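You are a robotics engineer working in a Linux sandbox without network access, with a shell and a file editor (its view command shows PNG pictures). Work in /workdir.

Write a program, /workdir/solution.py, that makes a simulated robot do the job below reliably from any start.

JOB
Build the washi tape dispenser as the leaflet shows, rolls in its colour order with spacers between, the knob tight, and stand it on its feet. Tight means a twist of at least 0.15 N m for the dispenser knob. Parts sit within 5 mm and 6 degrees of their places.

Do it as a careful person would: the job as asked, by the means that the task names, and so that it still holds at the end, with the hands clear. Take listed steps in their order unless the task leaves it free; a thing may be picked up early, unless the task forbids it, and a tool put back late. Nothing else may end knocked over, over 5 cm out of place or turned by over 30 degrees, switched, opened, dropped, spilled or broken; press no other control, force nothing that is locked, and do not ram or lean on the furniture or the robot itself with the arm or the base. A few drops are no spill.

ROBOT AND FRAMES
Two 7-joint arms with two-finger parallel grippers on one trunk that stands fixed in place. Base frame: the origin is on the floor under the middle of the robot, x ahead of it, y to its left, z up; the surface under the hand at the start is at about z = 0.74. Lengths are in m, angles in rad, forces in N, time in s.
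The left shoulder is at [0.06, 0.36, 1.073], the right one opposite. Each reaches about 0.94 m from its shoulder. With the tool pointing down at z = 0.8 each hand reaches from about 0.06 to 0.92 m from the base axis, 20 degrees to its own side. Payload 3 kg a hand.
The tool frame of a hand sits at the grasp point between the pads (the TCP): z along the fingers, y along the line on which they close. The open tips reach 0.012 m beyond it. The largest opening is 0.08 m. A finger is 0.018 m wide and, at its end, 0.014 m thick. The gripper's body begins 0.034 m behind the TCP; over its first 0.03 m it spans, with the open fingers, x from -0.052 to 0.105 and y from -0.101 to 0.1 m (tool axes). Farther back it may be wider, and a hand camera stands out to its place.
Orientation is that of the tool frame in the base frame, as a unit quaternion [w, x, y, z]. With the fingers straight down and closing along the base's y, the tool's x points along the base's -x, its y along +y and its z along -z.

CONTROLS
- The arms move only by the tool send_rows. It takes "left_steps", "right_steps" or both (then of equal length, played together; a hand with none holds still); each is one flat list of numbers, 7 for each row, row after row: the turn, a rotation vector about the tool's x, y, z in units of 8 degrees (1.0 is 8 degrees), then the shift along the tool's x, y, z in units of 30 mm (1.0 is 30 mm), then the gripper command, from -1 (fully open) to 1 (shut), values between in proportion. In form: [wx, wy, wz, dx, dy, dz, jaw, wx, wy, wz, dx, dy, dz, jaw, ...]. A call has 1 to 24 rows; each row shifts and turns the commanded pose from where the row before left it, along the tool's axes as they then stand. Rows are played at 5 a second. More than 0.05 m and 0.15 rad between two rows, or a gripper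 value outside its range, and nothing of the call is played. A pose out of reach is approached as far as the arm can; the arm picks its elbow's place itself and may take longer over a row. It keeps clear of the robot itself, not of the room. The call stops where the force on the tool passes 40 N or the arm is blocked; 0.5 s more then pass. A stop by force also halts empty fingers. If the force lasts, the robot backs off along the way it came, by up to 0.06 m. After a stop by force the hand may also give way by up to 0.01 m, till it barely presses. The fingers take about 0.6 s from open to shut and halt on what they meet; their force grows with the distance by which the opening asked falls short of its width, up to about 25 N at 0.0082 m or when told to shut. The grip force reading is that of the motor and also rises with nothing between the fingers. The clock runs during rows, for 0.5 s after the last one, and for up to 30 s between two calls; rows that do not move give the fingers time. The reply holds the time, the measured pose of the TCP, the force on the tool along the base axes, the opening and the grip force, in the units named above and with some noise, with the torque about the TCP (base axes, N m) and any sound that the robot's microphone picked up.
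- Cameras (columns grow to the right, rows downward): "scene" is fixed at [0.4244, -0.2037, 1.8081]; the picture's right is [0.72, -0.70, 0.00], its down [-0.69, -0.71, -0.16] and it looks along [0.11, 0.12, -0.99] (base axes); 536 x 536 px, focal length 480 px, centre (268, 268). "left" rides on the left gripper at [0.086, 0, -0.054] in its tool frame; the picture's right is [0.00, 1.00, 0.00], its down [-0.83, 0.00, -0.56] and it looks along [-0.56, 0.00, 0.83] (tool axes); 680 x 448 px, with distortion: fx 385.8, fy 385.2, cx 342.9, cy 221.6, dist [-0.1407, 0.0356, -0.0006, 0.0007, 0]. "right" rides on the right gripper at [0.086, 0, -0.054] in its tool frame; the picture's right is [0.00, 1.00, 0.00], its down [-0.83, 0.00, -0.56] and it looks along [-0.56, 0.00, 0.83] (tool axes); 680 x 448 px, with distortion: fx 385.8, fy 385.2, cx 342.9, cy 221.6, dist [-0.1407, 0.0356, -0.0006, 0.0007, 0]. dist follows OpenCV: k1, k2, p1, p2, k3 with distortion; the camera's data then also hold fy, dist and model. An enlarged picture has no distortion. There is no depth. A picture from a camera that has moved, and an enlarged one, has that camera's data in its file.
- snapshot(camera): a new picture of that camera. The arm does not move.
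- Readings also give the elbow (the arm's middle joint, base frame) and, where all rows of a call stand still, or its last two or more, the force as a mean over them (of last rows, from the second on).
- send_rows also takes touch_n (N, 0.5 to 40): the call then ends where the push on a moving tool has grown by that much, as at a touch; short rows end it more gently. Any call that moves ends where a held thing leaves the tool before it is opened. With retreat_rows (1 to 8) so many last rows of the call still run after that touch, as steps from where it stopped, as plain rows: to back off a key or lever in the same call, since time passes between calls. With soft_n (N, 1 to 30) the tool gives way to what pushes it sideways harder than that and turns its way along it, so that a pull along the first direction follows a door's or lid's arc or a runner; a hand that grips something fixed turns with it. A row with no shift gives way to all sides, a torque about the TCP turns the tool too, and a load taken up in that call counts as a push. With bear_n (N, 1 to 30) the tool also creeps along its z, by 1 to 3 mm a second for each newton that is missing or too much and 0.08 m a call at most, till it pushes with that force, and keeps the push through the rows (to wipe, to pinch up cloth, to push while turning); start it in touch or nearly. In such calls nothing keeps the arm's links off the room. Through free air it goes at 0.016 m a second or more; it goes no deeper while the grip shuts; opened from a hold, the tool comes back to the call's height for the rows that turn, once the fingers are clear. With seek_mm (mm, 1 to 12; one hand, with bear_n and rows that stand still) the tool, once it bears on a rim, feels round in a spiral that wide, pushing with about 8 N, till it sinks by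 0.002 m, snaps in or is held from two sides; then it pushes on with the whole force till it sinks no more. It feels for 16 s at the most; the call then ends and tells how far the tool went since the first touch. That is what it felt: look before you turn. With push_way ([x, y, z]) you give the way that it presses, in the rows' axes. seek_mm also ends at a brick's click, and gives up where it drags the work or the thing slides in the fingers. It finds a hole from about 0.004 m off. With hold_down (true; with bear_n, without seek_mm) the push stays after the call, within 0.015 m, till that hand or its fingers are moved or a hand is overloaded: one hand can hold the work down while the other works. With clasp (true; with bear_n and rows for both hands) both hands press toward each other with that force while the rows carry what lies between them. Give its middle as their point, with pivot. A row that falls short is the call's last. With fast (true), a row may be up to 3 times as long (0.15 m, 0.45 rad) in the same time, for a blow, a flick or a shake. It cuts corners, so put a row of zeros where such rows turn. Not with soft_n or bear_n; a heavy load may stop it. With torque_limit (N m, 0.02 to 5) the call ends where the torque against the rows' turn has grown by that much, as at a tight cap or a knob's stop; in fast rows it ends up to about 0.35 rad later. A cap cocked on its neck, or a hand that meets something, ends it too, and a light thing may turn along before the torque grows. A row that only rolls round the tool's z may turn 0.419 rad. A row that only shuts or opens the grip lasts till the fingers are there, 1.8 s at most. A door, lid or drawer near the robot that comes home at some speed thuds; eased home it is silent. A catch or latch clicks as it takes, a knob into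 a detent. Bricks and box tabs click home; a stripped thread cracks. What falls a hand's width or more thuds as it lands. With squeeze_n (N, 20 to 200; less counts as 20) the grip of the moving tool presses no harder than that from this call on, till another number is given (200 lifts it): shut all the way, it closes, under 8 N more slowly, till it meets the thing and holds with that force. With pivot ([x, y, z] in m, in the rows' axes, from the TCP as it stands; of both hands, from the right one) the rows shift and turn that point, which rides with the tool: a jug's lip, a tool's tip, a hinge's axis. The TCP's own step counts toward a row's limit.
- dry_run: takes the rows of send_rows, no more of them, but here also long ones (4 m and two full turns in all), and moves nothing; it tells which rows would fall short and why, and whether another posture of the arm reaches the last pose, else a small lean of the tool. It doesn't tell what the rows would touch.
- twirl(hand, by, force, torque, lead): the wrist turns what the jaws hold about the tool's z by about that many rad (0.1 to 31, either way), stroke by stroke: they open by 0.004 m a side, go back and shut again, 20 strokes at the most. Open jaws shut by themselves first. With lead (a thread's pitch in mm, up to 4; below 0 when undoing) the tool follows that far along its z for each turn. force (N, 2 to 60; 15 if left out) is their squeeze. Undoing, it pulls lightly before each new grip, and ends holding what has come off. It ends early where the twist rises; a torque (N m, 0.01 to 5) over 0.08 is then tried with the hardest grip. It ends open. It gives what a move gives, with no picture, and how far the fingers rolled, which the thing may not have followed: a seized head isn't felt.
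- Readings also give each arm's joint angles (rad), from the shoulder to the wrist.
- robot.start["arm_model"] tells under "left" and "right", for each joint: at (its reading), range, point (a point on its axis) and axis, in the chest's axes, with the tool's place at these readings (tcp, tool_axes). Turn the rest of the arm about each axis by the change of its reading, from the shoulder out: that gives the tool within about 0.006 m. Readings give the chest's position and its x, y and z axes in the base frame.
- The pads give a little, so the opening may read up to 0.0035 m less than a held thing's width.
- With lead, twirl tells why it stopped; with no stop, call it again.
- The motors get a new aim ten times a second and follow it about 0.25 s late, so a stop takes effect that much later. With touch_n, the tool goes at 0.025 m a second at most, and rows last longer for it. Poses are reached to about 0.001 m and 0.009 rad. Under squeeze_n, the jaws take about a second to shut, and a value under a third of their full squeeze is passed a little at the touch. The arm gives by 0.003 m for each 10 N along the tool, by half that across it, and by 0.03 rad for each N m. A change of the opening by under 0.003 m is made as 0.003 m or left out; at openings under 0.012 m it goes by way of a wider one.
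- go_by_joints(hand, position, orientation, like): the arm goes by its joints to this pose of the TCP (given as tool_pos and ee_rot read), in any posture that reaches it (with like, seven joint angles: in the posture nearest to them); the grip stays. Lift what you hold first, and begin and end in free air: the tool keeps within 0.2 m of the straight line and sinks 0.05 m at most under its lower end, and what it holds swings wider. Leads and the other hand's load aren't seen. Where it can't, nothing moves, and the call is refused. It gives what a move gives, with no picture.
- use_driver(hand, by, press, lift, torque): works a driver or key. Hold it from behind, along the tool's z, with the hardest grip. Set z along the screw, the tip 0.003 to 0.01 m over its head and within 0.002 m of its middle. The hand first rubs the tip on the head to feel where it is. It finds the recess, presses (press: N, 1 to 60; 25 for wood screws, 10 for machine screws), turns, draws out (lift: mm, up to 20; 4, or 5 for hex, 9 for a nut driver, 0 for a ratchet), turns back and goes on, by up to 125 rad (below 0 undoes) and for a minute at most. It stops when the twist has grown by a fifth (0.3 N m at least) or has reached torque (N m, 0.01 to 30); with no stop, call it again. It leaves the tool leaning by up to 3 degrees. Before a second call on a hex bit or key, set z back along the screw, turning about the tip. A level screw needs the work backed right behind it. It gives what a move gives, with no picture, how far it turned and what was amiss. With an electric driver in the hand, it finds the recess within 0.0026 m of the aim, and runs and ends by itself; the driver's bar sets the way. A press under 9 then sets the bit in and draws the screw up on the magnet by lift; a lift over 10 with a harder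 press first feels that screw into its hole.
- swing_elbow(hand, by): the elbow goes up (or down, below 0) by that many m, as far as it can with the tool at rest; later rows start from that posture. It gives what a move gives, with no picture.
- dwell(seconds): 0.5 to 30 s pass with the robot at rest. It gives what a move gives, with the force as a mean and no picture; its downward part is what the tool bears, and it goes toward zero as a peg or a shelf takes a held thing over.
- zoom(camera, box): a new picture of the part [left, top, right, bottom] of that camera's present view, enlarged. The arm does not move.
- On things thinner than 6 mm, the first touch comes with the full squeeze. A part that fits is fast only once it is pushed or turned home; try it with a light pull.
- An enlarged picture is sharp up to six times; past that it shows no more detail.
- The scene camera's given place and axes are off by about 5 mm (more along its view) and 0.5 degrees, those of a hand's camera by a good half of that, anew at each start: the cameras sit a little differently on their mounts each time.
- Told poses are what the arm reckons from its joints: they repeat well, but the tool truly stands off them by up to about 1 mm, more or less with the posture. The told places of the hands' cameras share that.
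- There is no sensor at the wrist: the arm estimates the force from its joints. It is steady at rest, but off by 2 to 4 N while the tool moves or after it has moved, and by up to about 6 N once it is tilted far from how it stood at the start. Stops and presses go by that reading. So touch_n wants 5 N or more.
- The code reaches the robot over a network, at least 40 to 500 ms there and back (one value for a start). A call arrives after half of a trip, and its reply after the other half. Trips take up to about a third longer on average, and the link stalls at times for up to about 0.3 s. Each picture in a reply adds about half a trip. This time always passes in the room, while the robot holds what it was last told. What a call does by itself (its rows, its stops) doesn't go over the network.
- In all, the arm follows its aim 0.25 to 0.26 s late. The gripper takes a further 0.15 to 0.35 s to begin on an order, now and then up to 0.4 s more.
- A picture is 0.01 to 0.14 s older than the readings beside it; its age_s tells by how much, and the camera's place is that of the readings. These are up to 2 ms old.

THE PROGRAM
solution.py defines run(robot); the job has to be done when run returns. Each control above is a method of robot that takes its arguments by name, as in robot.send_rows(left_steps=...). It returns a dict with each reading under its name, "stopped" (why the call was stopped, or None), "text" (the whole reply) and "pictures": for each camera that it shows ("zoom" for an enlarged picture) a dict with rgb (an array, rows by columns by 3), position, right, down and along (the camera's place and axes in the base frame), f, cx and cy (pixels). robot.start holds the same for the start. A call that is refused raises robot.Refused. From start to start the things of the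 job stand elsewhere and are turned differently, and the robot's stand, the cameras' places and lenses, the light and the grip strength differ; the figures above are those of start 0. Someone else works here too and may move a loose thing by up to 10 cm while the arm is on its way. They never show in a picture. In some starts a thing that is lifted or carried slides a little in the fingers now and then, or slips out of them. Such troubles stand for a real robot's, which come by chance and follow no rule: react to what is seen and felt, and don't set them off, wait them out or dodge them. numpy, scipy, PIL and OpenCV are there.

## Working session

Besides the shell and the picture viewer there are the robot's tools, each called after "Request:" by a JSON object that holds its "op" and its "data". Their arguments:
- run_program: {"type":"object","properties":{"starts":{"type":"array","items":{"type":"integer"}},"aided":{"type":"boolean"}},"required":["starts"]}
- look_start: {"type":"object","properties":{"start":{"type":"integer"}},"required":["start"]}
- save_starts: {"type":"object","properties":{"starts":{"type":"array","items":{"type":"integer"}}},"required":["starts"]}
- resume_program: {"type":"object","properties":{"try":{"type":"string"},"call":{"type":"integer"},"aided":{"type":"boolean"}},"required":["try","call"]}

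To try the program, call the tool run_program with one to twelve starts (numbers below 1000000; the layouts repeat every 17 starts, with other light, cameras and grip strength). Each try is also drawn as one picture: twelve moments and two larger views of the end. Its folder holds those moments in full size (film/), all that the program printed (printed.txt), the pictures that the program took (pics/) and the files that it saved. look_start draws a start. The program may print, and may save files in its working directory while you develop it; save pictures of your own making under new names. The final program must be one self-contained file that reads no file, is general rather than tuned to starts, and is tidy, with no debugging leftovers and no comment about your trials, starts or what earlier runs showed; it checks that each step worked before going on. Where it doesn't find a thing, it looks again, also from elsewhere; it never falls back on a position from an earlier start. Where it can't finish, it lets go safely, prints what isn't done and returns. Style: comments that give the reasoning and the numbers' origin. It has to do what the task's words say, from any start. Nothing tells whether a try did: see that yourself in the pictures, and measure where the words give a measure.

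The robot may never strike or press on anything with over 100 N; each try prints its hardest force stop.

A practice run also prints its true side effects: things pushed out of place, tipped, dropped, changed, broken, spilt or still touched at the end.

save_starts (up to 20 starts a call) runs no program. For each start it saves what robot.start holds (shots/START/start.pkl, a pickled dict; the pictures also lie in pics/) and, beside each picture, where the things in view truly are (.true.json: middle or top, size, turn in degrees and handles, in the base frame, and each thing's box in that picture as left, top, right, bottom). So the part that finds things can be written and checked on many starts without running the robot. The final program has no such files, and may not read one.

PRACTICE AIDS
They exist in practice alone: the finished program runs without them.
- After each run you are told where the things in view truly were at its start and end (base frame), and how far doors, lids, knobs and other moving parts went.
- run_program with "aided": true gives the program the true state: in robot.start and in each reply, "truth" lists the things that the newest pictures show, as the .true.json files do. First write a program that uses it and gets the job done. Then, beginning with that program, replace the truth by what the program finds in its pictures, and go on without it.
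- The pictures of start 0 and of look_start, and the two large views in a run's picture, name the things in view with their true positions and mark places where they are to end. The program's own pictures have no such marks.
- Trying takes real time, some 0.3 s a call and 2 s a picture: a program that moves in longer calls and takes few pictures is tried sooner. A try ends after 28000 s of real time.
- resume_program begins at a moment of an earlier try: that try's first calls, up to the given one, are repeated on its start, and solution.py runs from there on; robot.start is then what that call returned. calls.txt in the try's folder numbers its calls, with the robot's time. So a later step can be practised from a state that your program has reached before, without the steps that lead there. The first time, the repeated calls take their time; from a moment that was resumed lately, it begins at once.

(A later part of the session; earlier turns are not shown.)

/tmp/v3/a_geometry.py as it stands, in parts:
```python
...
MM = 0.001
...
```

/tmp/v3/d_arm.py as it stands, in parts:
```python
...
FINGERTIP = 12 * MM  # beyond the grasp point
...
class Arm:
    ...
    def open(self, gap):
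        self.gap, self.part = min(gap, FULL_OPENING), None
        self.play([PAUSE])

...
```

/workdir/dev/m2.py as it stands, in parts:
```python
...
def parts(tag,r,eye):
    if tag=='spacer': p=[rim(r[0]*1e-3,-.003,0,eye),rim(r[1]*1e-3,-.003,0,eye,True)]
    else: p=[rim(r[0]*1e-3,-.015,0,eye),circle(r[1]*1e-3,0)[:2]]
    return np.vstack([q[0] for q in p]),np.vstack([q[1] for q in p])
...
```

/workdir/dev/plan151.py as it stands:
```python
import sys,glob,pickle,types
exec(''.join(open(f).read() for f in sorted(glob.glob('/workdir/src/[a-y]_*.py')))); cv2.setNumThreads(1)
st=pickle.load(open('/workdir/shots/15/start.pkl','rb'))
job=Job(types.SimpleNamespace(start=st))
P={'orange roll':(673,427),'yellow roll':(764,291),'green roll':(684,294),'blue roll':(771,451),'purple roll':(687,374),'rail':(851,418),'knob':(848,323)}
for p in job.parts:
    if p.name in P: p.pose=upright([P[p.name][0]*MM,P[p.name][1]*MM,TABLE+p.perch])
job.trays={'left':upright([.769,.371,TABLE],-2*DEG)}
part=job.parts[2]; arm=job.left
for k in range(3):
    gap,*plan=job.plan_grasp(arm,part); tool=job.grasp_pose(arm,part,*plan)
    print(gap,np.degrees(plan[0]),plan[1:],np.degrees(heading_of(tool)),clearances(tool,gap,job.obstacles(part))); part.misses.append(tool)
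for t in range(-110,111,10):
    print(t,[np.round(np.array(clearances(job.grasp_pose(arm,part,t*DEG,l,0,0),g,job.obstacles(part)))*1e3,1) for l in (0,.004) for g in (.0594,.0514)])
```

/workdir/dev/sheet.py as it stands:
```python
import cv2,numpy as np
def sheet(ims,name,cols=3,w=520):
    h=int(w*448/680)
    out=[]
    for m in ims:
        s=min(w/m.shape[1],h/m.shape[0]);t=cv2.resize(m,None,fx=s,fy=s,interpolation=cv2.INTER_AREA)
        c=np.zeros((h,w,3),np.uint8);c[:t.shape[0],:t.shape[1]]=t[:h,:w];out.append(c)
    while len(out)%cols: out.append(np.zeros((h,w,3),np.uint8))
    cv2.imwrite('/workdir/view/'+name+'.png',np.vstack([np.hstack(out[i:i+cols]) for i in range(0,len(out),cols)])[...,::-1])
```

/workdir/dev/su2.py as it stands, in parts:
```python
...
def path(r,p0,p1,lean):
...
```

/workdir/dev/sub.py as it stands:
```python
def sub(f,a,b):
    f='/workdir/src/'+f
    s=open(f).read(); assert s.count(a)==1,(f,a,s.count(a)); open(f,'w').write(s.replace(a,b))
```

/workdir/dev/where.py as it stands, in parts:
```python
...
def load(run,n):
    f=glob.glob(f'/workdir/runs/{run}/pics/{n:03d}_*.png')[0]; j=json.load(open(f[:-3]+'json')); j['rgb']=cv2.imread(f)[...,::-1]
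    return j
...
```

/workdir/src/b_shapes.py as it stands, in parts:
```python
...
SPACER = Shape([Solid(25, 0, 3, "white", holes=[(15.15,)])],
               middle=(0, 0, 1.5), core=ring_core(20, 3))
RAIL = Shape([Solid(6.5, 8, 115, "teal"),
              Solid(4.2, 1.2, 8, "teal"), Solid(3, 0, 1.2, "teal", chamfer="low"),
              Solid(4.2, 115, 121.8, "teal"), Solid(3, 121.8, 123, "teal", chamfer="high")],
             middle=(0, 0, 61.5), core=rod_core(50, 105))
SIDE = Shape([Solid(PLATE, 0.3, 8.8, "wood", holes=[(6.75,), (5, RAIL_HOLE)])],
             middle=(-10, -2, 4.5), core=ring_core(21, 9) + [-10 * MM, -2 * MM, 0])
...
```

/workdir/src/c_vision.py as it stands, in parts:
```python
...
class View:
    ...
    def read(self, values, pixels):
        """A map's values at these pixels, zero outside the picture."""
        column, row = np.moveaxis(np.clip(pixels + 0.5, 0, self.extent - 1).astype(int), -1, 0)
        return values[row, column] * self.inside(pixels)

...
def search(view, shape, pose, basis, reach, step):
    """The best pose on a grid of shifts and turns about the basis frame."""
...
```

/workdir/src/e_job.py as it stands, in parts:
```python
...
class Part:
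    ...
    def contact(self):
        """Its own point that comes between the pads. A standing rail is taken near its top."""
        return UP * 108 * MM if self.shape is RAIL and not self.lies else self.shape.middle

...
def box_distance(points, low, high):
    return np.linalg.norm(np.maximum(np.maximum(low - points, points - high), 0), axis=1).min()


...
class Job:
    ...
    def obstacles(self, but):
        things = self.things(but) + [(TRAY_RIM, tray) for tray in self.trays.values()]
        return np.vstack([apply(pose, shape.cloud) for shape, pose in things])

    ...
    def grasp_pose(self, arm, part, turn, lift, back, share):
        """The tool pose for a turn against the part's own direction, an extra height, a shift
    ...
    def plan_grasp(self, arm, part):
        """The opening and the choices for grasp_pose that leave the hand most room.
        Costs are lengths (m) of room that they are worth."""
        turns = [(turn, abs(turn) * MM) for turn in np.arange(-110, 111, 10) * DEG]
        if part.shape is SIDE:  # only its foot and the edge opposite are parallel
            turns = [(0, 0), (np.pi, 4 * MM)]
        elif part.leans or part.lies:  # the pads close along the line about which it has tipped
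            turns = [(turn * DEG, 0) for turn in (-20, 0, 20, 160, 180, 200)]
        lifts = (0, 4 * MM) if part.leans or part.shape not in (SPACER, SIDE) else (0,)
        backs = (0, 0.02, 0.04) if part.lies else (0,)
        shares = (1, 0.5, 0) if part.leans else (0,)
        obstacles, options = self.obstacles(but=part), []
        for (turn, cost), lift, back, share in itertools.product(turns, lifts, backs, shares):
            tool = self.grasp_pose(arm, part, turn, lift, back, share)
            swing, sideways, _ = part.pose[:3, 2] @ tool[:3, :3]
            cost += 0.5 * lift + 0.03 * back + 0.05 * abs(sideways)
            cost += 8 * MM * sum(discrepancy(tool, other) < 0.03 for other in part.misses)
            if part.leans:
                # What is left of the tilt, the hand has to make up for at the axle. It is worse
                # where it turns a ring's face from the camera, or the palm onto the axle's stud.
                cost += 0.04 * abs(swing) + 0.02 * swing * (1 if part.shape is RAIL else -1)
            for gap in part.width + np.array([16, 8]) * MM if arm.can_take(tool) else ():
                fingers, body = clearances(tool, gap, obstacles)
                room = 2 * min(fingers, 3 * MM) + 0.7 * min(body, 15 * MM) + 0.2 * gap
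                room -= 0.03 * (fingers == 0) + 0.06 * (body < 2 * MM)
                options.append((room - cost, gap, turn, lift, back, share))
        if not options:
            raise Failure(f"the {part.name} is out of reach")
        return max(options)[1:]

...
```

```bash
cd /workdir && cat src/b_shapes.py; ls dev
```

```text
# ------------------------------------------------------------------------------------ shapes

def circle(radius, centre=(0, 0)):
    """Points (m) and outward normals of a circle given in mm."""
    angles = np.linspace(0, 2 * np.pi, int(np.clip(3 * radius, 14, 56)), endpoint=False)
    normals = np.column_stack([np.cos(angles), np.sin(angles), 0 * angles])
    return (radius * normals + [*centre, 0]) * MM, normals


def polygon(corners):
    """Points (m) and outward normals along an outline given anticlockwise in mm."""
    corners = np.column_stack([corners, np.zeros(len(corners))])
    points, normals = [], []
    for a, b in zip(corners, np.roll(corners, -1, axis=0)):
        length = np.linalg.norm(b - a)
        clear = min(0.3, 4 / length)  # the real corners are rounded
        for share in np.linspace(clear, 1 - clear, int(np.clip(length / 3, 2, 40))):
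            points.append((a + share * (b - a)) * MM)
            normals.append(np.cross(b - a, UP) / length)
    return np.array(points), np.array(normals)


class Solid:
    """A convex prism along z, in mm: round for a radius, else with the given corners.

    A chamfer is a prism of its smaller radius; only the rim at its free end is a real edge.
    Faint holes have the same colour on both sides of their rim.
    """

    def __init__(self, outline, low, high, colour=None, holes=(), faint=(), chamfer=None):
        self.radius = outline * MM if np.isscalar(outline) else None
        self.centre = np.zeros(3)
        self.rim, self.normals = circle(outline) if self.radius else polygon(outline)
        self.low, self.high, self.colour, self.chamfer = low * MM, high * MM, colour, chamfer
        self.holes, self.sure_holes = [circle(*hole) for hole in (*holes, *faint)], len(holes)
        sides = np.unique(self.normals.round(6), axis=0, return_index=True)[1]
        self.planes = np.vstack([self.normals[sides], UP, -UP])
        self.limits = np.r_[(self.rim * self.normals).sum(1)[sides], self.high, -self.low]

    def shifted(self, shift):
        other, flat = copy.copy(self), shift * [1, 1, 0]
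        other.centre, other.rim = self.centre + flat, self.rim + flat
        other.low, other.high = self.low + shift[2], self.high + shift[2]
        other.holes = [(points + flat, normals) for points, normals in self.holes]
        other.limits = self.limits + self.planes @ shift
        return other

    def hides(self, points, eye, margin):
        """Which points' lines of sight pass through this solid, grown by the margin."""
        rate = (eye - points) @ self.planes.T + 1e-12
        crossing = (self.limits + margin - points @ self.planes.T) / rate
        return np.where(rate < 0, crossing, 0).max(1) < np.where(rate > 0, crossing, 1).min(1)

    def caps(self, eye):
        """The height of each end and whether its face is turned to the eye."""
        caps = {"low": (self.low, eye[2] < self.low), "high": (self.high, eye[2] > self.high)}
        return [caps[self.chamfer]] if self.chamfer else caps.values()

    def edges(self, eye, creases):
        """Yields the edges that the eye sees: points, directions and the way out of the solid.
        A crease, between an end and a wall that are both in sight, shows only in some light."""
        across = ((eye - self.rim) * self.normals).sum(1)
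        # The wall has to look 8 mrad (3 pixels) high, or its two edges run together.
        distinct = (self.high - self.low) * across > 0.008 * np.sum((eye - UP * self.high) ** 2)
        for height, open_to_view in self.caps(eye):
            keep = ((across > 0) != open_to_view) | ((across > 0) & bool(self.chamfer))
            keep |= distinct & open_to_view & creases
            yield self.rim[keep] + UP * height, np.cross(UP, self.normals[keep]), self.normals[keep]
            if open_to_view:
                for points, normals in self.holes[:None if creases else self.sure_holes]:
                    points = self.hole_outline(points + UP * height, normals, eye)
                    yield points, np.cross(UP, normals), -normals
        if self.radius and not self.chamfer:
            count = int(np.clip((self.high - self.low) / (2 * MM), 1, 40))
            axis = self.centre + UP * np.linspace(self.low, self.high, count + 2)[1:-1, None]
            opening = np.arccos(self.radius / max(span(eye, self.centre), self.radius))
            for side in (-opening, opening):
                outward = np.tile(level(bearing(eye - self.centre) + side), (count, 1))
                yield axis + self.radius * outward, np.tile(UP, (count, 1)), outward

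    def hole_outline(self, rim, normals, eye):
        """A deep hole shows by its dark wall, but a spacer's shallow wall is as bright as its
        face. From as near as the fingers (0.105 m) that wall looks 9 pixels high, and the far side
        of the outline is then the lower rim. It is given where it appears in the upper face."""
        depth = self.high - self.low
        if depth > 4 * MM or np.linalg.norm(eye - self.centre) > 0.125:
            return rim
        far = ((rim - eye) * normals).sum(1, keepdims=True) > 0
        return rim + far * (eye - rim) * [1, 1, 0] * depth / (depth + abs(eye[2] - rim[0, 2]))

    def paint(self, eye):
        """Points that show the colour: near the rim of an open end and on the facing wall."""
        wall = self.rim[self.normals @ level(bearing(eye - self.centre)) > 0.7][::2]
        face = 0.88 * self.rim[::2] + 0.12 * self.centre
        count = int(np.clip((self.high - self.low) / (7 * MM), 0, 8))
        points = [wall + UP * z for z in np.linspace(self.low, self.high, count + 2)[1:-1]]
        points += [face + UP * z for z, open_to_view in self.caps(eye) if open_to_view]
        return np.vstack(points + [wall[:0]])


class Shape:
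    """A rigid thing. Its solids are fitted to pictures; its covers only hide them.

    middle is the point (mm) about which searches turn it. core holds points round that middle
    which show its colour whichever way the thing is turned on the table.
    """

    def __init__(self, solids, covers=(), middle=(0, 0, 0), core=None):
        self.solids, self.covers = list(solids), list(covers)
        self.middle, self.core = np.array(middle) * MM, core
        colours = {solid.colour for solid in self.solids} - {None}
        self.colour = colours.pop() if len(colours) == 1 else None
        self.coaxial = [solid for solid in self.solids if solid.radius and not solid.centre.any()]
        self.round = self.coaxial == self.solids
        self.cloud = np.vstack([solid.rim + UP * height for solid in self.solids
                                for height in np.linspace(solid.low, solid.high, 4)])

    def unhidden(self, points, eye):
        return ~(hidden(points, eye, self.solids, -0.4 * MM) | hidden(points, eye, self.covers, MM))

    def edges(self, pose, eye, sure):
        """The edges in sight; if sure, only those that part one colour from another."""
        eye, pieces = apply(inverse(pose), eye), []
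        for solid in self.solids:
            alike = [other for other in self.solids
                     if sure and other is not solid and other.colour == solid.colour]
            for piece in solid.edges(eye, creases=not sure):
                backed = hidden(piece[0], 2 * piece[0] - eye, alike, -0.4 * MM)
                pieces.append([part[~backed] for part in piece])
        points, *vectors = (np.vstack(part) for part in zip(*pieces))
        keep = self.unhidden(points, eye)
        return apply(pose, points[keep]), *(vector[keep] @ pose[:3, :3].T for vector in vectors)

    def paint(self, pose, eye):
        """The colours in sight, each with the points that should show it."""
        eye = apply(inverse(pose), eye)
        for colour in {solid.colour for solid in self.solids} - {None}:
            points = np.vstack([s.paint(eye) for s in self.solids if s.colour == colour])
            yield colour, apply(pose, points[self.unhidden(points, eye)])

    def behind(self, covers):
        return Shape(self.solids, self.covers + covers, self.middle / MM, self.core)


def shifted(solids, shift):
    return [solid.shifted(shift) for solid in solids]


def hidden(points, eye, solids, margin):
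    """Which points lie behind any of the solids."""
    result = np.zeros(len(points), bool)
    for solid in solids:
        result |= solid.hides(points, eye, margin)
    return result


def ring_core(radius, height):
    return circle(radius)[0][::4] + UP * height * MM


def rod_core(low, high):
    return np.linspace(low, high, 8)[:, None] * UP * MM


# All sizes are in mm and were measured on the parts in calibrated pictures. A part's frame has
# its origin under its own axis. On both plates x points away from the rail, y away from the foot.
PLATE = [(-57, -30), (32, -30), (28, 6.2), (26.5, 12.2), (23.2, 17.9), (18.2, 22.4),
         (12.2, 25.1), (6.1, 26), (-20, 26), (-57, 2)]
FOOT = 30 * MM  # from the axle to the plates' flat edge
RAIL_HOLE = (-44, -8)
BASE = Solid(PLATE, 0.4, 8.6, "wood", holes=[(5, RAIL_HOLE)])  # 9 thick, with eased edges
COLUMN = Solid(14.45, 9, 114, "wood")
AXLE_TOP = [Solid(12.45, 114, 116, "wood", chamfer="high"),
            Solid(6, 116, 123.4, "wood"), Solid(4.85, 123.4, 124.9, "wood", chamfer="high"),
            Solid(3, 124.9, 134.6), Solid(2, 134.6, 135.8, chamfer="high")]
AXLE_HEIGHT = 136 * MM
AXLE = Shape([COLUMN, BASE, *AXLE_TOP], core=rod_core(25, 105))
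# The leaflet's order, from the base plate up.
COLOUR_ORDER = ("pink", "orange", "yellow", "green", "blue", "purple")
# The two circles on a roll's face are the edges of its white core.
ROLLS = {colour: Shape([Solid(22.05, 0, 15, colour, holes=[(16.65,)], faint=[(15.2,)])],
                       middle=(0, 0, 7.5), core=ring_core(19, 15)) for colour in COLOUR_ORDER}
SPACER = Shape([Solid(25, 0, 3, "white", holes=[(15.15,)])],
               middle=(0, 0, 1.5), core=ring_core(20, 3))
RAIL = Shape([Solid(6.5, 8, 115, "teal"),
              Solid(4.2, 1.2, 8, "teal"), Solid(3, 0, 1.2, "teal", chamfer="low"),
              Solid(4.2, 115, 121.8, "teal"), Solid(3, 121.8, 123, "teal", chamfer="high")],
             middle=(0, 0, 61.5), core=rod_core(50, 105))
SIDE = Shape([Solid(PLATE, 0.3, 8.8, "wood", holes=[(6.75,), (5, RAIL_HOLE)])],
             middle=(-10, -2, 4.5), core=ring_core(21, 9) + [-10 * MM, -2 * MM, 0])
KNOB = Shape([Solid(14.55, 1.7, 15.5, "pink"), Solid(12.2, 15.5, 18.3, "pink", chamfer="high")],
             middle=(0, 0, 9), core=np.vstack([ring_core(5, 18), ring_core(11, 18)]))
TRAY_HALF, TRAY_FLOOR, PEDESTAL = 135 * MM, 4 * MM, 12 * MM
TRAY = Shape([Solid([(-135, -135), (135, -135), (135, 135), (-135, 135)], 0, 12)])
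TRAY_RIM = Shape([Solid([(-h, -h), (h, -h), (h, h), (-h, h)], 0, 12) for h in (124, 129, 134)])
# The rail's block and the spacers' pedestals, with heights from the table.
STANDS = {RAIL: Shape([Solid(19, 0, 35)]), SPACER: Shape([Solid(20, 0, 12)])}
RAIL_IN_BLOCK = RAIL.behind(shifted(STANDS[RAIL].solids, -8 * MM * UP))
RAIL_TOP = RAIL.behind([Solid(6.5, 0, 104)])

# Hue and its half width in degrees, then the least and greatest saturation, after white balance.
# The ranges are centred on the parts' colours in light and in shade; shade tints white blue.
COLOURS = {"pink": (338, 26, 0.25, 1), "orange": (25, 11, 0.48, 1), "yellow": (48, 11, 0.42, 1),
           "green": (130, 30, 0.27, 1), "blue": (213, 17, 0.3, 1), "purple": (267, 28, 0.2, 1),
           "teal": (179, 17, 0.3, 1), "wood": (32, 14, 0.2, 0.72), "white": (215, 45, 0, 0.32)}


__pycache__
aim.py
base.py
bore.py
bore_data.py
cal1.pkl
cal_collect.py
cal_test.py
caldump.py
calreplay.py
calstudy.py
calstudy2.py
cmp.py
cmp2.py
col.py
collect.py
drop_test.py
drops.py
ends.py
fall_collect.py
fall_dbg.py
fall_dbg2.py
fall_test.py
falls.pkl
first.py
fit.py
hand.py
hand_data.py
held.py
inject.py
knob_test.py
lag_test.py
lay.py
lib.py
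light.py
log.sh
m1.py
m2.py
m3.py
m4.py
margins.py
margins2.py
moves.py
ortho.py
pics.py
plan151.py
railfit.py
railtop.py
railtop2.py
replay.py
resurvey.py
shapefit.py
sheet.py
slide_test.py
slides.py
spot_dbg.py
spot_test.py
strokes.py
su.py
su2.py
sub.py
t.py
t1.py
t2.py
t3.py
t_close.py
t_find.py
t_geo.py
tight_test.py
torque_test.py
trace.py
weak_test.py
where.py
white.py
```

```bash
cd /workdir && ls runs/040_start151 runs/040_start151/pics | head -60; cat dev/replay.py | head -40; sed -n 95,150p runs/040_start151/calls.txt | cut -c1-220
```

```text
runs/040_start151:
calls.txt
film
film.png
pics
printed.txt
solution.py

runs/040_start151/pics:
000_left.json
000_left.png
000_right.json
000_right.png
000_scene.json
000_scene.png
004_left.json
004_left.png
006_left.json
006_left.png
009_left.json
009_left.png
011_left.json
011_left.png
014_left.json
014_left.png
016_left.json
016_left.png
019_left.json
019_left.png
022_right.json
022_right.png
025_right.json
025_right.png
027_right.json
027_right.png
030_right.json
030_right.png
032_right.json
032_right.png
035_right.json
035_right.png
037_right.json
037_right.png
041_left.json
041_left.png
044_left.json
044_left.png
055_left.json
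055_left.png
057_left.json
057_left.png
064_left.json
064_left.png
070_zoom.json
070_zoom.png
074_right.json
074_right.png
080_right.json
080_right.png
086_zoom.json
"""dev: replays a recorded run offline with the solution that made it (or the current sources) and shows fits.
usage: replay.py RUN filter(comma list of caller names or call numbers a-b) [cur] """
import sys,glob,re,os,io,contextlib
run_name=sys.argv[1]; want=sys.argv[2].split(',') if len(sys.argv)>2 else []
cur='cur' in sys.argv[3:]
if cur: src=''.join(open(f).read() for f in sorted(glob.glob('/workdir/src/[a-z]_*.py')))
else: src=open(f'/workdir/runs/{run_name}/solution.py').read()
open('/tmp/rep.py','w').write(src)
exec(compile(src,'/tmp/rep.py','exec'))
sys.path.insert(0,'/workdir/dev')
from sheet import sheet
lib=open('/workdir/dev/lib.py').read(); exec(lib[lib.index('def overlay'):])
log=_load(f'/workdir/runs/{run_name}/rec.pkl')
_R[0]=_Recorder(None,log,10**6)
buf=io.StringIO()
try:
    with contextlib.redirect_stdout(sys.stdout if 'v' in sys.argv[3:] else buf): _run(_R[0])
except SystemExit as e: print(e)
rng=[tuple(map(int,w.split('-'))) for w in want if w[0].isdigit()]; names=[w for w in want if not w[0].isdigit()]
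ims=[]
for n,caller,view,shape,fit,bl in _FITS:
    if names and caller not in names: continue
    if rng and not any(r[0]<=n<=r[-1] for r in rng): continue
    view.blockers=bl
    im=crop(view,shape,fit); cv2.putText(im,f'{n} {caller}',(5,im.shape[0]-8),0,.6,(0,0,0),4);cv2.putText(im,f'{n} {caller}',(5,im.shape[0]-8),0,.6,(255,255,0),1); ims.append(im)
print(len(ims),'fits')
if ims: sheet(ims[:12],'rep',3 if len(ims)>4 else 2,600)
95 180.7 s snapshot
96 182.8 s send_rows
97 184.9 s send_rows
98 186.2 s send_rows
99 187.9 s send_rows
100 188.1 s zoom
101 191.2 s send_rows
102 194.3 s send_rows
103 194.5 s snapshot
104 195.8 s send_rows
105 197.0 s send_rows
106 198.7 s send_rows
107 202.0 s send_rows
108 202.2 s snapshot
109 204.6 s send_rows
110 206.5 s send_rows
111 207.8 s send_rows
112 210.7 s send_rows
113 210.8 s zoom
114 214.5 s send_rows
115 217.6 s send_rows
116 217.8 s snapshot
117 219.0 s send_rows
118 220.5 s send_rows
119 222.2 s send_rows
120 225.9 s send_rows
121 226.1 s snapshot
122 228.5 s send_rows
123 230.6 s send_rows
124 231.9 s send_rows
125 233.6 s send_rows
126 233.8 s zoom
127 236.6 s send_rows
128 240.1 s send_rows
129 240.2 s snapshot
130 241.6 s send_rows
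131 242.9 s send_rows
132 244.6 s send_rows
133 248.9 s send_rows
134 249.1 s snapshot
135 251.4 s send_rows
136 253.3 s send_rows
137 254.4 s send_rows
138 257.4 s send_rows
139 257.5 s zoom
140 260.4 s send_rows
141 263.5 s send_rows
142 263.7 s snapshot
143 265.0 s send_rows
144 266.5 s send_rows
145 268.2 s send_rows
146 272.1 s send_rows
147 272.2 s snapshot
148 274.6 s send_rows
149 276.8 s send_rows
150 277.9 s send_rows
```

```bash
cd /workdir && cat > /tmp/ed.py <<'E'
import sys; sys.path.insert(0,'/workdir/dev')
from sub import sub
sub('e_job.py','''    return np.linalg.norm(np.maximum(np.maximum(low - points, points - high), 0), axis=1).min()
''','''    """The least distance from the points to a box; below zero, how deep one lies inside it."""
    beyond = np.maximum(low - points, points - high)
    return (np.linalg.norm(np.maximum(beyond, 0), axis=1) + np.minimum(beyond.max(1), 0)).min()
''')
sub('e_job.py','''        lifts = (0, 4 * MM) if part.leans or part.shape not in (SPACER, SIDE) else (0,)
''','''        if part.leans or part.shape is RAIL:
            lifts = (0, 4 * MM)
        elif part.shape in (SPACER, SIDE):
            lifts = (0,)
        else:  # 9 mm over a tray's floor, the fingertips clear its rim
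            lifts = (0, 9 * MM + FINGERTIP - part.contact[2] - part.above)
''')
sub('e_job.py','''part.width + np.array([16, 8]) * MM if''','''part.width + np.array([16, 8, 5]) * MM if''')
sub('e_job.py','''0.03 * (fingers == 0)''','''0.03 * (fingers <= 0)''')
E
python /tmp/ed.py; ls shots/0; head -c 1500 shots/0/pics/*scene.true.json 2>/dev/null || find shots/0 -name '*.true.json' | head; OMP_NUM_THREADS=1 python dev/plan151.py | head -3
```

```text
pics
start.pkl
{"time_s": 0.0, "things": [{"name": "dispenser axle", "centre": [0.788, -0.09, 0.808], "size": [0.056, 0.089, 0.136], "yaw": -53.0, "tilt": 0, "foot_top_z": [0.74, 0.876], "box": [342, 168, 369, 208]}, {"name": "pink washi roll", "centre": [0.731, 0.186, 0.751], "size": [0.043, 0.043, 0.015], "yaw": -95.0, "tilt": 0, "foot_top_z": [0.744, 0.759], "box": [244, 120, 263, 140]}, {"name": "spacer disc", "centre": [0.613, -0.286, 0.753], "size": [0.05, 0.05, 0.003], "yaw": -90.0, "tilt": 0, "foot_top_z": [0.752, 0.755]}, {"name": "orange washi roll", "centre": [0.659, 0.273, 0.751], "size": [0.043, 0.043, 0.015], "yaw": -95.0, "tilt": 0, "foot_top_z": [0.744, 0.759], "box": [195, 115, 215, 136]}, {"name": "spacer disc", "centre": [0.612, -0.366, 0.753], "size": [0.05, 0.05, 0.003], "yaw": -90.0, "tilt": 0, "foot_top_z": [0.752, 0.755], "box": [377, 331, 401, 349]}, {"name": "yellow washi roll", "centre": [0.724, 0.107, 0.751], "size": [0.043, 0.043, 0.015], "yaw": -95.0, "tilt": 0, "foot_top_z": [0.744, 0.759], "box": [265, 145, 284, 166]}, {"name": "spacer disc", "centre": [0.612, -0.446, 0.753], "size": [0.05, 0.05, 0.003], "yaw": -90.0, "tilt": 0, "foot_top_z": [0.752, 0.755], "box": [404, 353, 428, 376]}, {"name": "green washi roll", "centre": [0.645, 0.114, 0.751], "size": [0.043, 0.043, 0.015], "yaw": -95.0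, "tilt": 0, "foot_top_z": [0.744, 0.759], "box": [238, 166, 257, 186]}, {"name": "spacer disc", "centre": [0.693, -0.286, 0.753], "size": [0.05, 0.05, 0.003], "yaw": -90.0.0514 -29.999999999999996 [0, 0, 0] -23.743942965295904 (np.float64(0.001341886763686638), np.float64(0.033499999999999946))
0.0594 50.0 [np.float64(0.0065000000000000014), 0, 0] 56.25605703470409 (np.float64(0.0009999999999999005), np.float64(0.0399999999999999))
0.0594 -50.0 [np.float64(0.0065000000000000014), 0, 0] -43.743942965295915 (np.float64(0.0009999999999999005), np.float64(0.0399999999999999))
```

```bash
cd /workdir && cat src/z_dev.py; ls runs/037_start244 runs/031_start137 | head -30
```

```text
# ======== development hooks (not part of the final program)
import pickle as _pickle, sys as _sys, time as _time
np.set_printoptions(precision=4, suppress=True, linewidth=200)
class _Recorder:
    """Logs every call; the first calls may come from an earlier log."""
    def __init__(self, robot, replay=None, upto=0):
        self._robot, self._old, self._upto, self.n = robot, replay, upto, 0
        self._file = open("rec.pkl", "wb") if robot is not None else None
        self.Refused = robot.Refused if robot is not None else KeyError
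        self.start = self._unpack(replay[0][2]) if replay else robot.start
        self._save("start", {}, self.start); self.truth = {}; self._note(self.start); self.clock = 0
    def _unpack(self, r):
        r = dict(r); r["pictures"] = {k: dict(p, rgb=cv2.imdecode(p["rgb"], 1)) for k, p in r.get("pictures", {}).items()}; return r
    def _save(self, name, kw, r):
        if self._file:
            r = dict(r); r["pictures"] = {k: dict(p, rgb=cv2.imencode(".png", p["rgb"])[1]) for k, p in (r.get("pictures") or {}).items()}
            _pickle.dump((name, kw, r), self._file); self._file.flush()
    def _note(self, r):
        if r.get("truth"): self.truth = r["truth"]
        self.clock = r.get("clock", getattr(self, "clock", 0))
    def __getattr__(self, name):
        def call(**kw):
            self.n += 1
            if self._old and self.n <= self._upto:
                if self.n >= len(self._old) or self._old[self.n][0] != name and {name, self._old[self.n][0]} != {"zoom", "snapshot"}:
                    raise SystemExit(f"replay ends or diverges at {self.n}: {name}")
                r = self._unpack(self._old[self.n][2])
                if r["pictures"]:
                    p = list(r["pictures"].values())[0]; r["pictures"] = {"zoom" if name == "zoom" else kw["camera"]: p}
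            else:
                r = getattr(self._robot, name)(**kw)
            self._save(name, kw, r); self._note(r)
            extra = [l for l in r["text"].split("\n") if not l.startswith(("left_", "right_", "chest", "clock", "stops so far")) and "joints allow" not in l]
            if name == "send_rows" and extra: print("   !", self.n, extra)
            return r
        return call
def _load(path):
    out = []
    with open(path, "rb") as f:
        while True:
            try: out.append(_pickle.load(f))
            except EOFError: return out
_R = [None]; _FITS = []; _T0 = _time.time()
def _true(point):
    t = min(_R[0].truth, key=lambda t: np.linalg.norm(np.array(t["centre"]) - point), default=None)
    return "" if t is None else f"true {t['name']} d={((point - t['centre']) * 1e3).round(1)} yaw {t['yaw']} tilt {t['tilt']}"
def _wrap(cls, name, after):
    f = getattr(cls, name)
    def g(self, *a, **k):
        r = f(self, *a, **k); print(f"[{_R[0].n} t={_R[0].clock:.0f} w={_time.time()-_T0:.0f}] {name}", after(self, r, *a)); return r
    setattr(cls, name, g)
def _pp(T): return f"{(T[:3, 3] * 1e3).round(1)} yaw {np.degrees(bearing(T[:3, 0])):.1f} tilt {np.degrees(tilt_of(T)):.1f}"
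_wrap(Arm, "calibrate", lambda s, r, a, b: f"{s.side} n={sum(len(x[1]) for x in a)} res {r*1e3:.3f} mount {(s.mount[:3,3]*1e3).round(2)} {(rotation_vector(s.told_mount[:3,:3].T@s.mount[:3,:3])*1e3).round(1)}")
_wrap(Arm, "close", lambda s, r, *a: f"{s.side} {r} {s.opening} F {s.push}")
_wrap(Arm, "correct", lambda s, r, g, p, t: f"err {((apply(s.tool @ inverse(g), p) - p) * 1e3).round(2)}")
_wrap(Job, "survey", lambda s, r: f"site {s.site} front {s.front:.3f} trays {[_pp(t) for t in s.trays.values()]} missing {[p.name for p in s.parts if p.pose is None]}")
_wrap(Job, "plan_grasp", lambda s, r, a, p: f"{p.name} {_pp(p.pose)} {a.side} gap {r[0]:.4f} turn {np.degrees(r[1]):.0f} {r[2:]} clear {np.array(clearances(s.grasp_pose(a, p, *r[1:]), r[0], s.obstacles(p))) * 1e3}")
_wrap(Job, "spot", lambda s, r, v, p, *a: "None" if r is None else f"{p.name} {_pp(r)} {_true(apply(r, p.shape.middle))}")
_wrap(Job, "choose_site", lambda s, r, *a: f"{r}")
_wrap(Job, "hand_over", lambda s, r, *a: f"{r.side}")
_wrap(Job, "see_axle", lambda s, r, *a: f"{r} {_pp(s.axle)} {_true(apply(s.axle, [-.0125, -.002, .068]))}")
_wrap(Job, "measure_held", lambda s, r, a, *v: f"{((apply(a.held, a.part.shape.middle + UP * .0465 * (a.part.shape is RAIL)) - UP * a.part.above) * 1e3).round(1)} axis {np.degrees(a.held[:2, 2]).round(1)} {_true(apply(r.tool @ a.held, a.part.shape.middle))}")
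_wrap(Job, "close_up", lambda s, r, *a: _pp(r))
_wrap(Job, "lower", lambda s, r, a, *x: f"left {r*1e3:.1f} F {a.push}")
_wrap(Job, "is_seated", lambda s, r, a, p: f"{p.name} {r} ======")
_wrap(Job, "stroke", lambda s, r, a, *x: f"{x} {r} q7 {a.wrist} {_pp(s.axle)} {_true(apply(s.axle, [0, 0, .137]))}")
_wrap(Job, "is_standing", lambda s, r, *x: f"{r}")
_locate = locate
def locate(view, shape, pose, *a, **k):
    fit, q = _locate(view, shape, pose, *a, **k)
    caller = _sys._getframe(1); caller = caller.f_back if caller.f_code.co_name in ("locate_resting", "locate_held") else caller
    if _R[0]._robot is None: _FITS.append((_R[0].n, caller.f_code.co_name, view, shape, fit, list(view.blockers)))
    if caller.f_code.co_name not in ("find", "calibrate", "locate_tilted", "fit_fallen"):
        print(f"      fit {caller.f_code.co_name} q={q:.2f} c={view.colour_share(shape, fit)[0]:.2f} moved {((apply(fit, shape.middle) - apply(pose, shape.middle)) * 1e3).round(1)}")
    return fit, q
_fit = Job.fit
SKIP_RINGS = False; ATTEMPTS = 4
Job.fit = lambda s, p: None if SKIP_RINGS and p.is_ring else _fit(s, p)
_run = run
REPLAY = None
def run(robot):
    _R[0] = _Recorder(robot, *((_load(f"/workdir/runs/{REPLAY[0]}/rec.pkl"), REPLAY[1]) if REPLAY else ()))
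    import builtins
    log = open("log.txt", "w"); _print = builtins.print
    def p(*a, **k):
        _print(*a, **k, file=log); log.flush()
        if not str(a[0]).startswith(("[", " ")): _print(f"[{_R[0].n} t={_R[0].clock:.0f}]", *a)
    globals()["print"] = p
    print("wall", _time.strftime("%H:%M:%S"))
    _run(_R[0])
    print("end wall", _time.strftime("%H:%M:%S"))
runs/031_start137:
calls.txt
film
film.png
log.txt
pics
printed.txt
rec.pkl
solution.py

runs/037_start244:
calls.txt
film
film.png
log.txt
pics
printed.txt
rec.pkl
solution.py
```

```bash
cd /workdir && python - <<'E'
import json,glob
for f in sorted(glob.glob('shots/0/pics/*.true.json')):
    print(f,[ (t['name'],t['centre'],t['yaw']) for t in json.load(open(f))['things']])
E
grep -h "plan_grasp" runs/031_*/log.txt runs/037_*/log.txt | awk '{print $5,$6}' | sort | uniq -c | head -0;  grep -h "plan_grasp" runs/031_start137/log.txt | cut -c1-200; grep -h "\] survey" runs/031_start137/log.txt
```

```text
shots/0/pics/000_left.true.json [('dispenser axle', [0.788, -0.09, 0.808], -53.0), ('pink washi roll', [0.731, 0.186, 0.751], -95.0), ('spacer disc', [0.613, -0.286, 0.753], -90.0), ('orange washi roll', [0.659, 0.273, 0.751], -95.0), ('spacer disc', [0.612, -0.366, 0.753], -90.0), ('yellow washi roll', [0.724, 0.107, 0.751], -95.0), ('spacer disc', [0.612, -0.446, 0.753], -90.0), ('green washi roll', [0.645, 0.114, 0.751], -95.0), ('spacer disc', [0.693, -0.286, 0.753], -90.0), ('blue washi roll', [0.738, 0.266, 0.751], -95.0), ('spacer disc', [0.692, -0.366, 0.753], -90.0), ('purple washi roll', [0.652, 0.193, 0.751], -95.0), ('tape rail', [0.817, 0.229, 0.809], -95.0), ('dispenser side', [0.774, -0.362, 0.756], 180.0), ('dispenser knob', [0.809, 0.134, 0.753], -95.0), ('green spacer tray', [0.694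, -0.366, 0.746], -90.0)]
shots/0/pics/000_right.true.json [('dispenser axle', [0.788, -0.09, 0.808], -53.0), ('pink washi roll', [0.731, 0.186, 0.751], -95.0), ('spacer disc', [0.613, -0.286, 0.753], -90.0), ('orange washi roll', [0.659, 0.273, 0.751], -95.0), ('spacer disc', [0.612, -0.366, 0.753], -90.0), ('yellow washi roll', [0.724, 0.107, 0.751], -95.0), ('spacer disc', [0.612, -0.446, 0.753], -90.0), ('green washi roll', [0.645, 0.114, 0.751], -95.0), ('spacer disc', [0.693, -0.286, 0.753], -90.0), ('blue washi roll', [0.738, 0.266, 0.751], -95.0), ('spacer disc', [0.692, -0.366, 0.753], -90.0), ('purple washi roll', [0.652, 0.193, 0.751], -95.0), ('tape rail', [0.817, 0.229, 0.809], -95.0), ('dispenser side', [0.774, -0.362, 0.756], 180.0), ('dispenser knob', [0.809, 0.134, 0.753], -95.0), ('green spacer tray', [0.694, -0.366, 0.746], -90.0)]
shots/0/pics/000_scene.true.json [('dispenser axle', [0.788, -0.09, 0.808], -53.0), ('pink washi roll', [0.731, 0.186, 0.751], -95.0), ('spacer disc', [0.613, -0.286, 0.753], -90.0), ('orange washi roll', [0.659, 0.273, 0.751], -95.0), ('spacer disc', [0.612, -0.366, 0.753], -90.0), ('yellow washi roll', [0.724, 0.107, 0.751], -95.0), ('spacer disc', [0.612, -0.446, 0.753], -90.0), ('green washi roll', [0.645, 0.114, 0.751], -95.0), ('spacer disc', [0.693, -0.286, 0.753], -90.0), ('blue washi roll', [0.738, 0.266, 0.751], -95.0), ('spacer disc', [0.692, -0.366, 0.753], -90.0), ('purple washi roll', [0.652, 0.193, 0.751], -95.0), ('tape rail', [0.817, 0.229, 0.809], -95.0), ('dispenser side', [0.774, -0.362, 0.756], 180.0), ('dispenser knob', [0.809, 0.134, 0.753], -95.0), ('green spacer tray', [0.694, -0.366, 0.746], -90.0)]
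[45 t=82 w=126] plan_grasp pink roll [586.8 367.9 744. ] yaw 0.0 tilt 0.0 left gap 0.0594 turn 0 (0, 0, 0) clear [ 8.5   19.347]
[58 t=104 w=159] plan_grasp spacer 1 [530.2 -86.2 752. ] yaw 0.0 tilt 0.0 right gap 0.0575 turn 10 (0, 0, 0) clear [ 3.4327 37.5   ]
[72 t=126 w=198] plan_grasp orange roll [500.1 440.4 744. ] yaw 0.0 tilt 0.0 left gap 0.0594 turn 40 (0, 0, 0) clear [ 4.0215 33.5   ]
[86 t=149 w=236] plan_grasp spacer 2 [609.9 -94.4 752. ] yaw 0.0 tilt 0.0 right gap 0.0655 turn 20 (0, 0, 0) clear [ 3.7 31.7]
[104 t=178 w=298] plan_grasp spacer 2 [609.2 -94.7 752. ] yaw 0.0 tilt 0.0 right gap 0.0655 turn 20 (0, 0, 0) clear [ 3.7 31.7]
[117 t=199 w=337] plan_grasp yellow roll [594.3 288.2 744. ] yaw 0.0 tilt 0.0 left gap 0.0594 turn -30 (0, 0, 0) clear [ 5.3239 30.2   ]
[130 t=220 w=375] plan_grasp spacer 3 [ 522.  -166.1  752. ] yaw 0.0 tilt 0.0 right gap 0.0655 turn 0 (0, 0, 0) clear [ 9.1658 37.5   ]
[143 t=242 w=415] plan_grasp green roll [514.7 280.9 744. ] yaw 0.0 tilt 0.0 left gap 0.0594 turn -20 (0, 0, 0) clear [ 3.0167 33.5   ]
[156 t=263 w=459] plan_grasp spacer 4 [ 601.7 -174.2  752. ] yaw 0.0 tilt 0.0 right gap 0.0655 turn 0 (0, 0, 0) clear [12.5658 31.7   ]
[169 t=285 w=494] plan_grasp blue roll [579.6 447.6 744. ] yaw 0.0 tilt 0.0 left gap 0.0594 turn -50 (0, 0, 0) clear [ 4.2488 19.1089]
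[182 t=308 w=533] plan_grasp spacer 5 [ 513.8 -245.7  752. ] yaw 0.0 tilt 0.0 right gap 0.0655 turn 20 (0, 0, 0) clear [ 2.3151 40.5   ]
[195 t=330 w=575] plan_grasp purple roll [507.2 360.7 744. ] yaw 0.0 tilt 0.0 left gap 0.0594 turn 0 (0, 0, 0) clear [26.2278 40.5   ]
[207 t=348 w=613] plan_grasp rail [663.7 425.1 748. ] yaw 0.0 tilt 0.0 left gap 0.0290 turn 0 (0, 0, 0) clear [ 69. 115.]
[232 t=385 w=682] plan_grasp side [ 684.5 -190.8  752. ] yaw -95.8 tilt 0.0 right gap 0.0720 turn 0 (0, 0, 0) clear [ 1.5 47.5]
[255 t=416 w=752] plan_grasp knob [672.8 330.5 744. ] yaw 0.0 tilt 0.0 left gap 0.0460 turn 0 (0, 0, 0) clear [17.0871 18.    ]
[32 t=53 w=85] survey site [0.5919 0.0967 0.74  ] front 0.450 trays ['[589.1 367.5 740. ] yaw 5.3 tilt 0.0', '[ 604.7 -174.1  740. ] yaw -5.3 tilt 0.0'] missing []
```

```bash
cd /workdir && cat > dev/plancmp.py <<'E'
import sys,glob,pickle,types,re,os
def load(d):
    ns={}; exec(''.join(open(f).read() for f in sorted(glob.glob(d+'/[a-y]_*.py'))),ns); return ns
old,new=load('/workdir/keep/src_040'),load('/workdir/src')
import numpy as np
MM,DEG=1e-3,np.pi/180
st=pickle.load(open('/workdir/shots/15/start.pkl','rb'))
def state(ns,log):
    job=ns['Job'](types.SimpleNamespace(start=st)); up=ns['upright']
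    line=[l for l in log if '] survey' in l][-1]
    tr=re.findall(r"'\[(.*?)\] yaw (\S+)",line)
    job.trays={s:up(np.array(p.split(),float)*MM,float(y)*DEG) for s,(p,y) in zip(('left','right'),tr)}
    for p in job.parts:
        l=next(l for l in log if f'plan_grasp {p.name} [' in l)
        m=re.search(r"plan_grasp .*? \[(.*?)\] yaw (\S+)",l); p.pose=up(np.array(m[1].split(),float)*MM,float(m[2])*DEG)
        if p.shape in ns['STANDS']: job.stands.append((p.tray,ns['STANDS'][p.shape],ns['inverse'](job.trays[p.tray])@ns['standing'](p.pose)))
    return job
def plan(ns,job,p):
    arm=job.left if p.tray=='left' else job.right
    gap,*pl=job.plan_grasp(arm,p); tool=job.grasp_pose(arm,p,*pl)
    return gap,pl,tool
if __name__=='__main__':
  seen=set()
  for f in sorted(glob.glob('/workdir/runs/03[17]_*/log.txt')+glob.glob('/workdir/runs/02[36]_*/log.txt'),reverse=True):
    k=int(re.search(r'start(\d+)',f)[1])%17
    if k in seen: continue
    seen.add(k); log=open(f).read().split('\n')
    jobs=[state(ns,log) for ns in (old,new)]
    for i in range(14):
        r=[]
        for ns,job in zip((old,new),jobs):
            p=job.parts[i]; gap,pl,tool=plan(ns,job,p)
            r.append((round((gap-p.width)*1e3),round(np.degrees(pl[0])),round(pl[1]*1e3,1),np.round(np.array(new['clearances'](tool,gap,job.obstacles(p)))*1e3,1).tolist())); job.fitted.append(p)
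        if r[0]!=r[1]: print(k,p.name,*r)
E
OMP_NUM_THREADS=1 timeout 560 python dev/plancmp.py
```

```text
11 spacer 2 (8, 20, 0.0, [2.7, 37.5]) (5, 20, 0.0, [4.1, 37.5])
```

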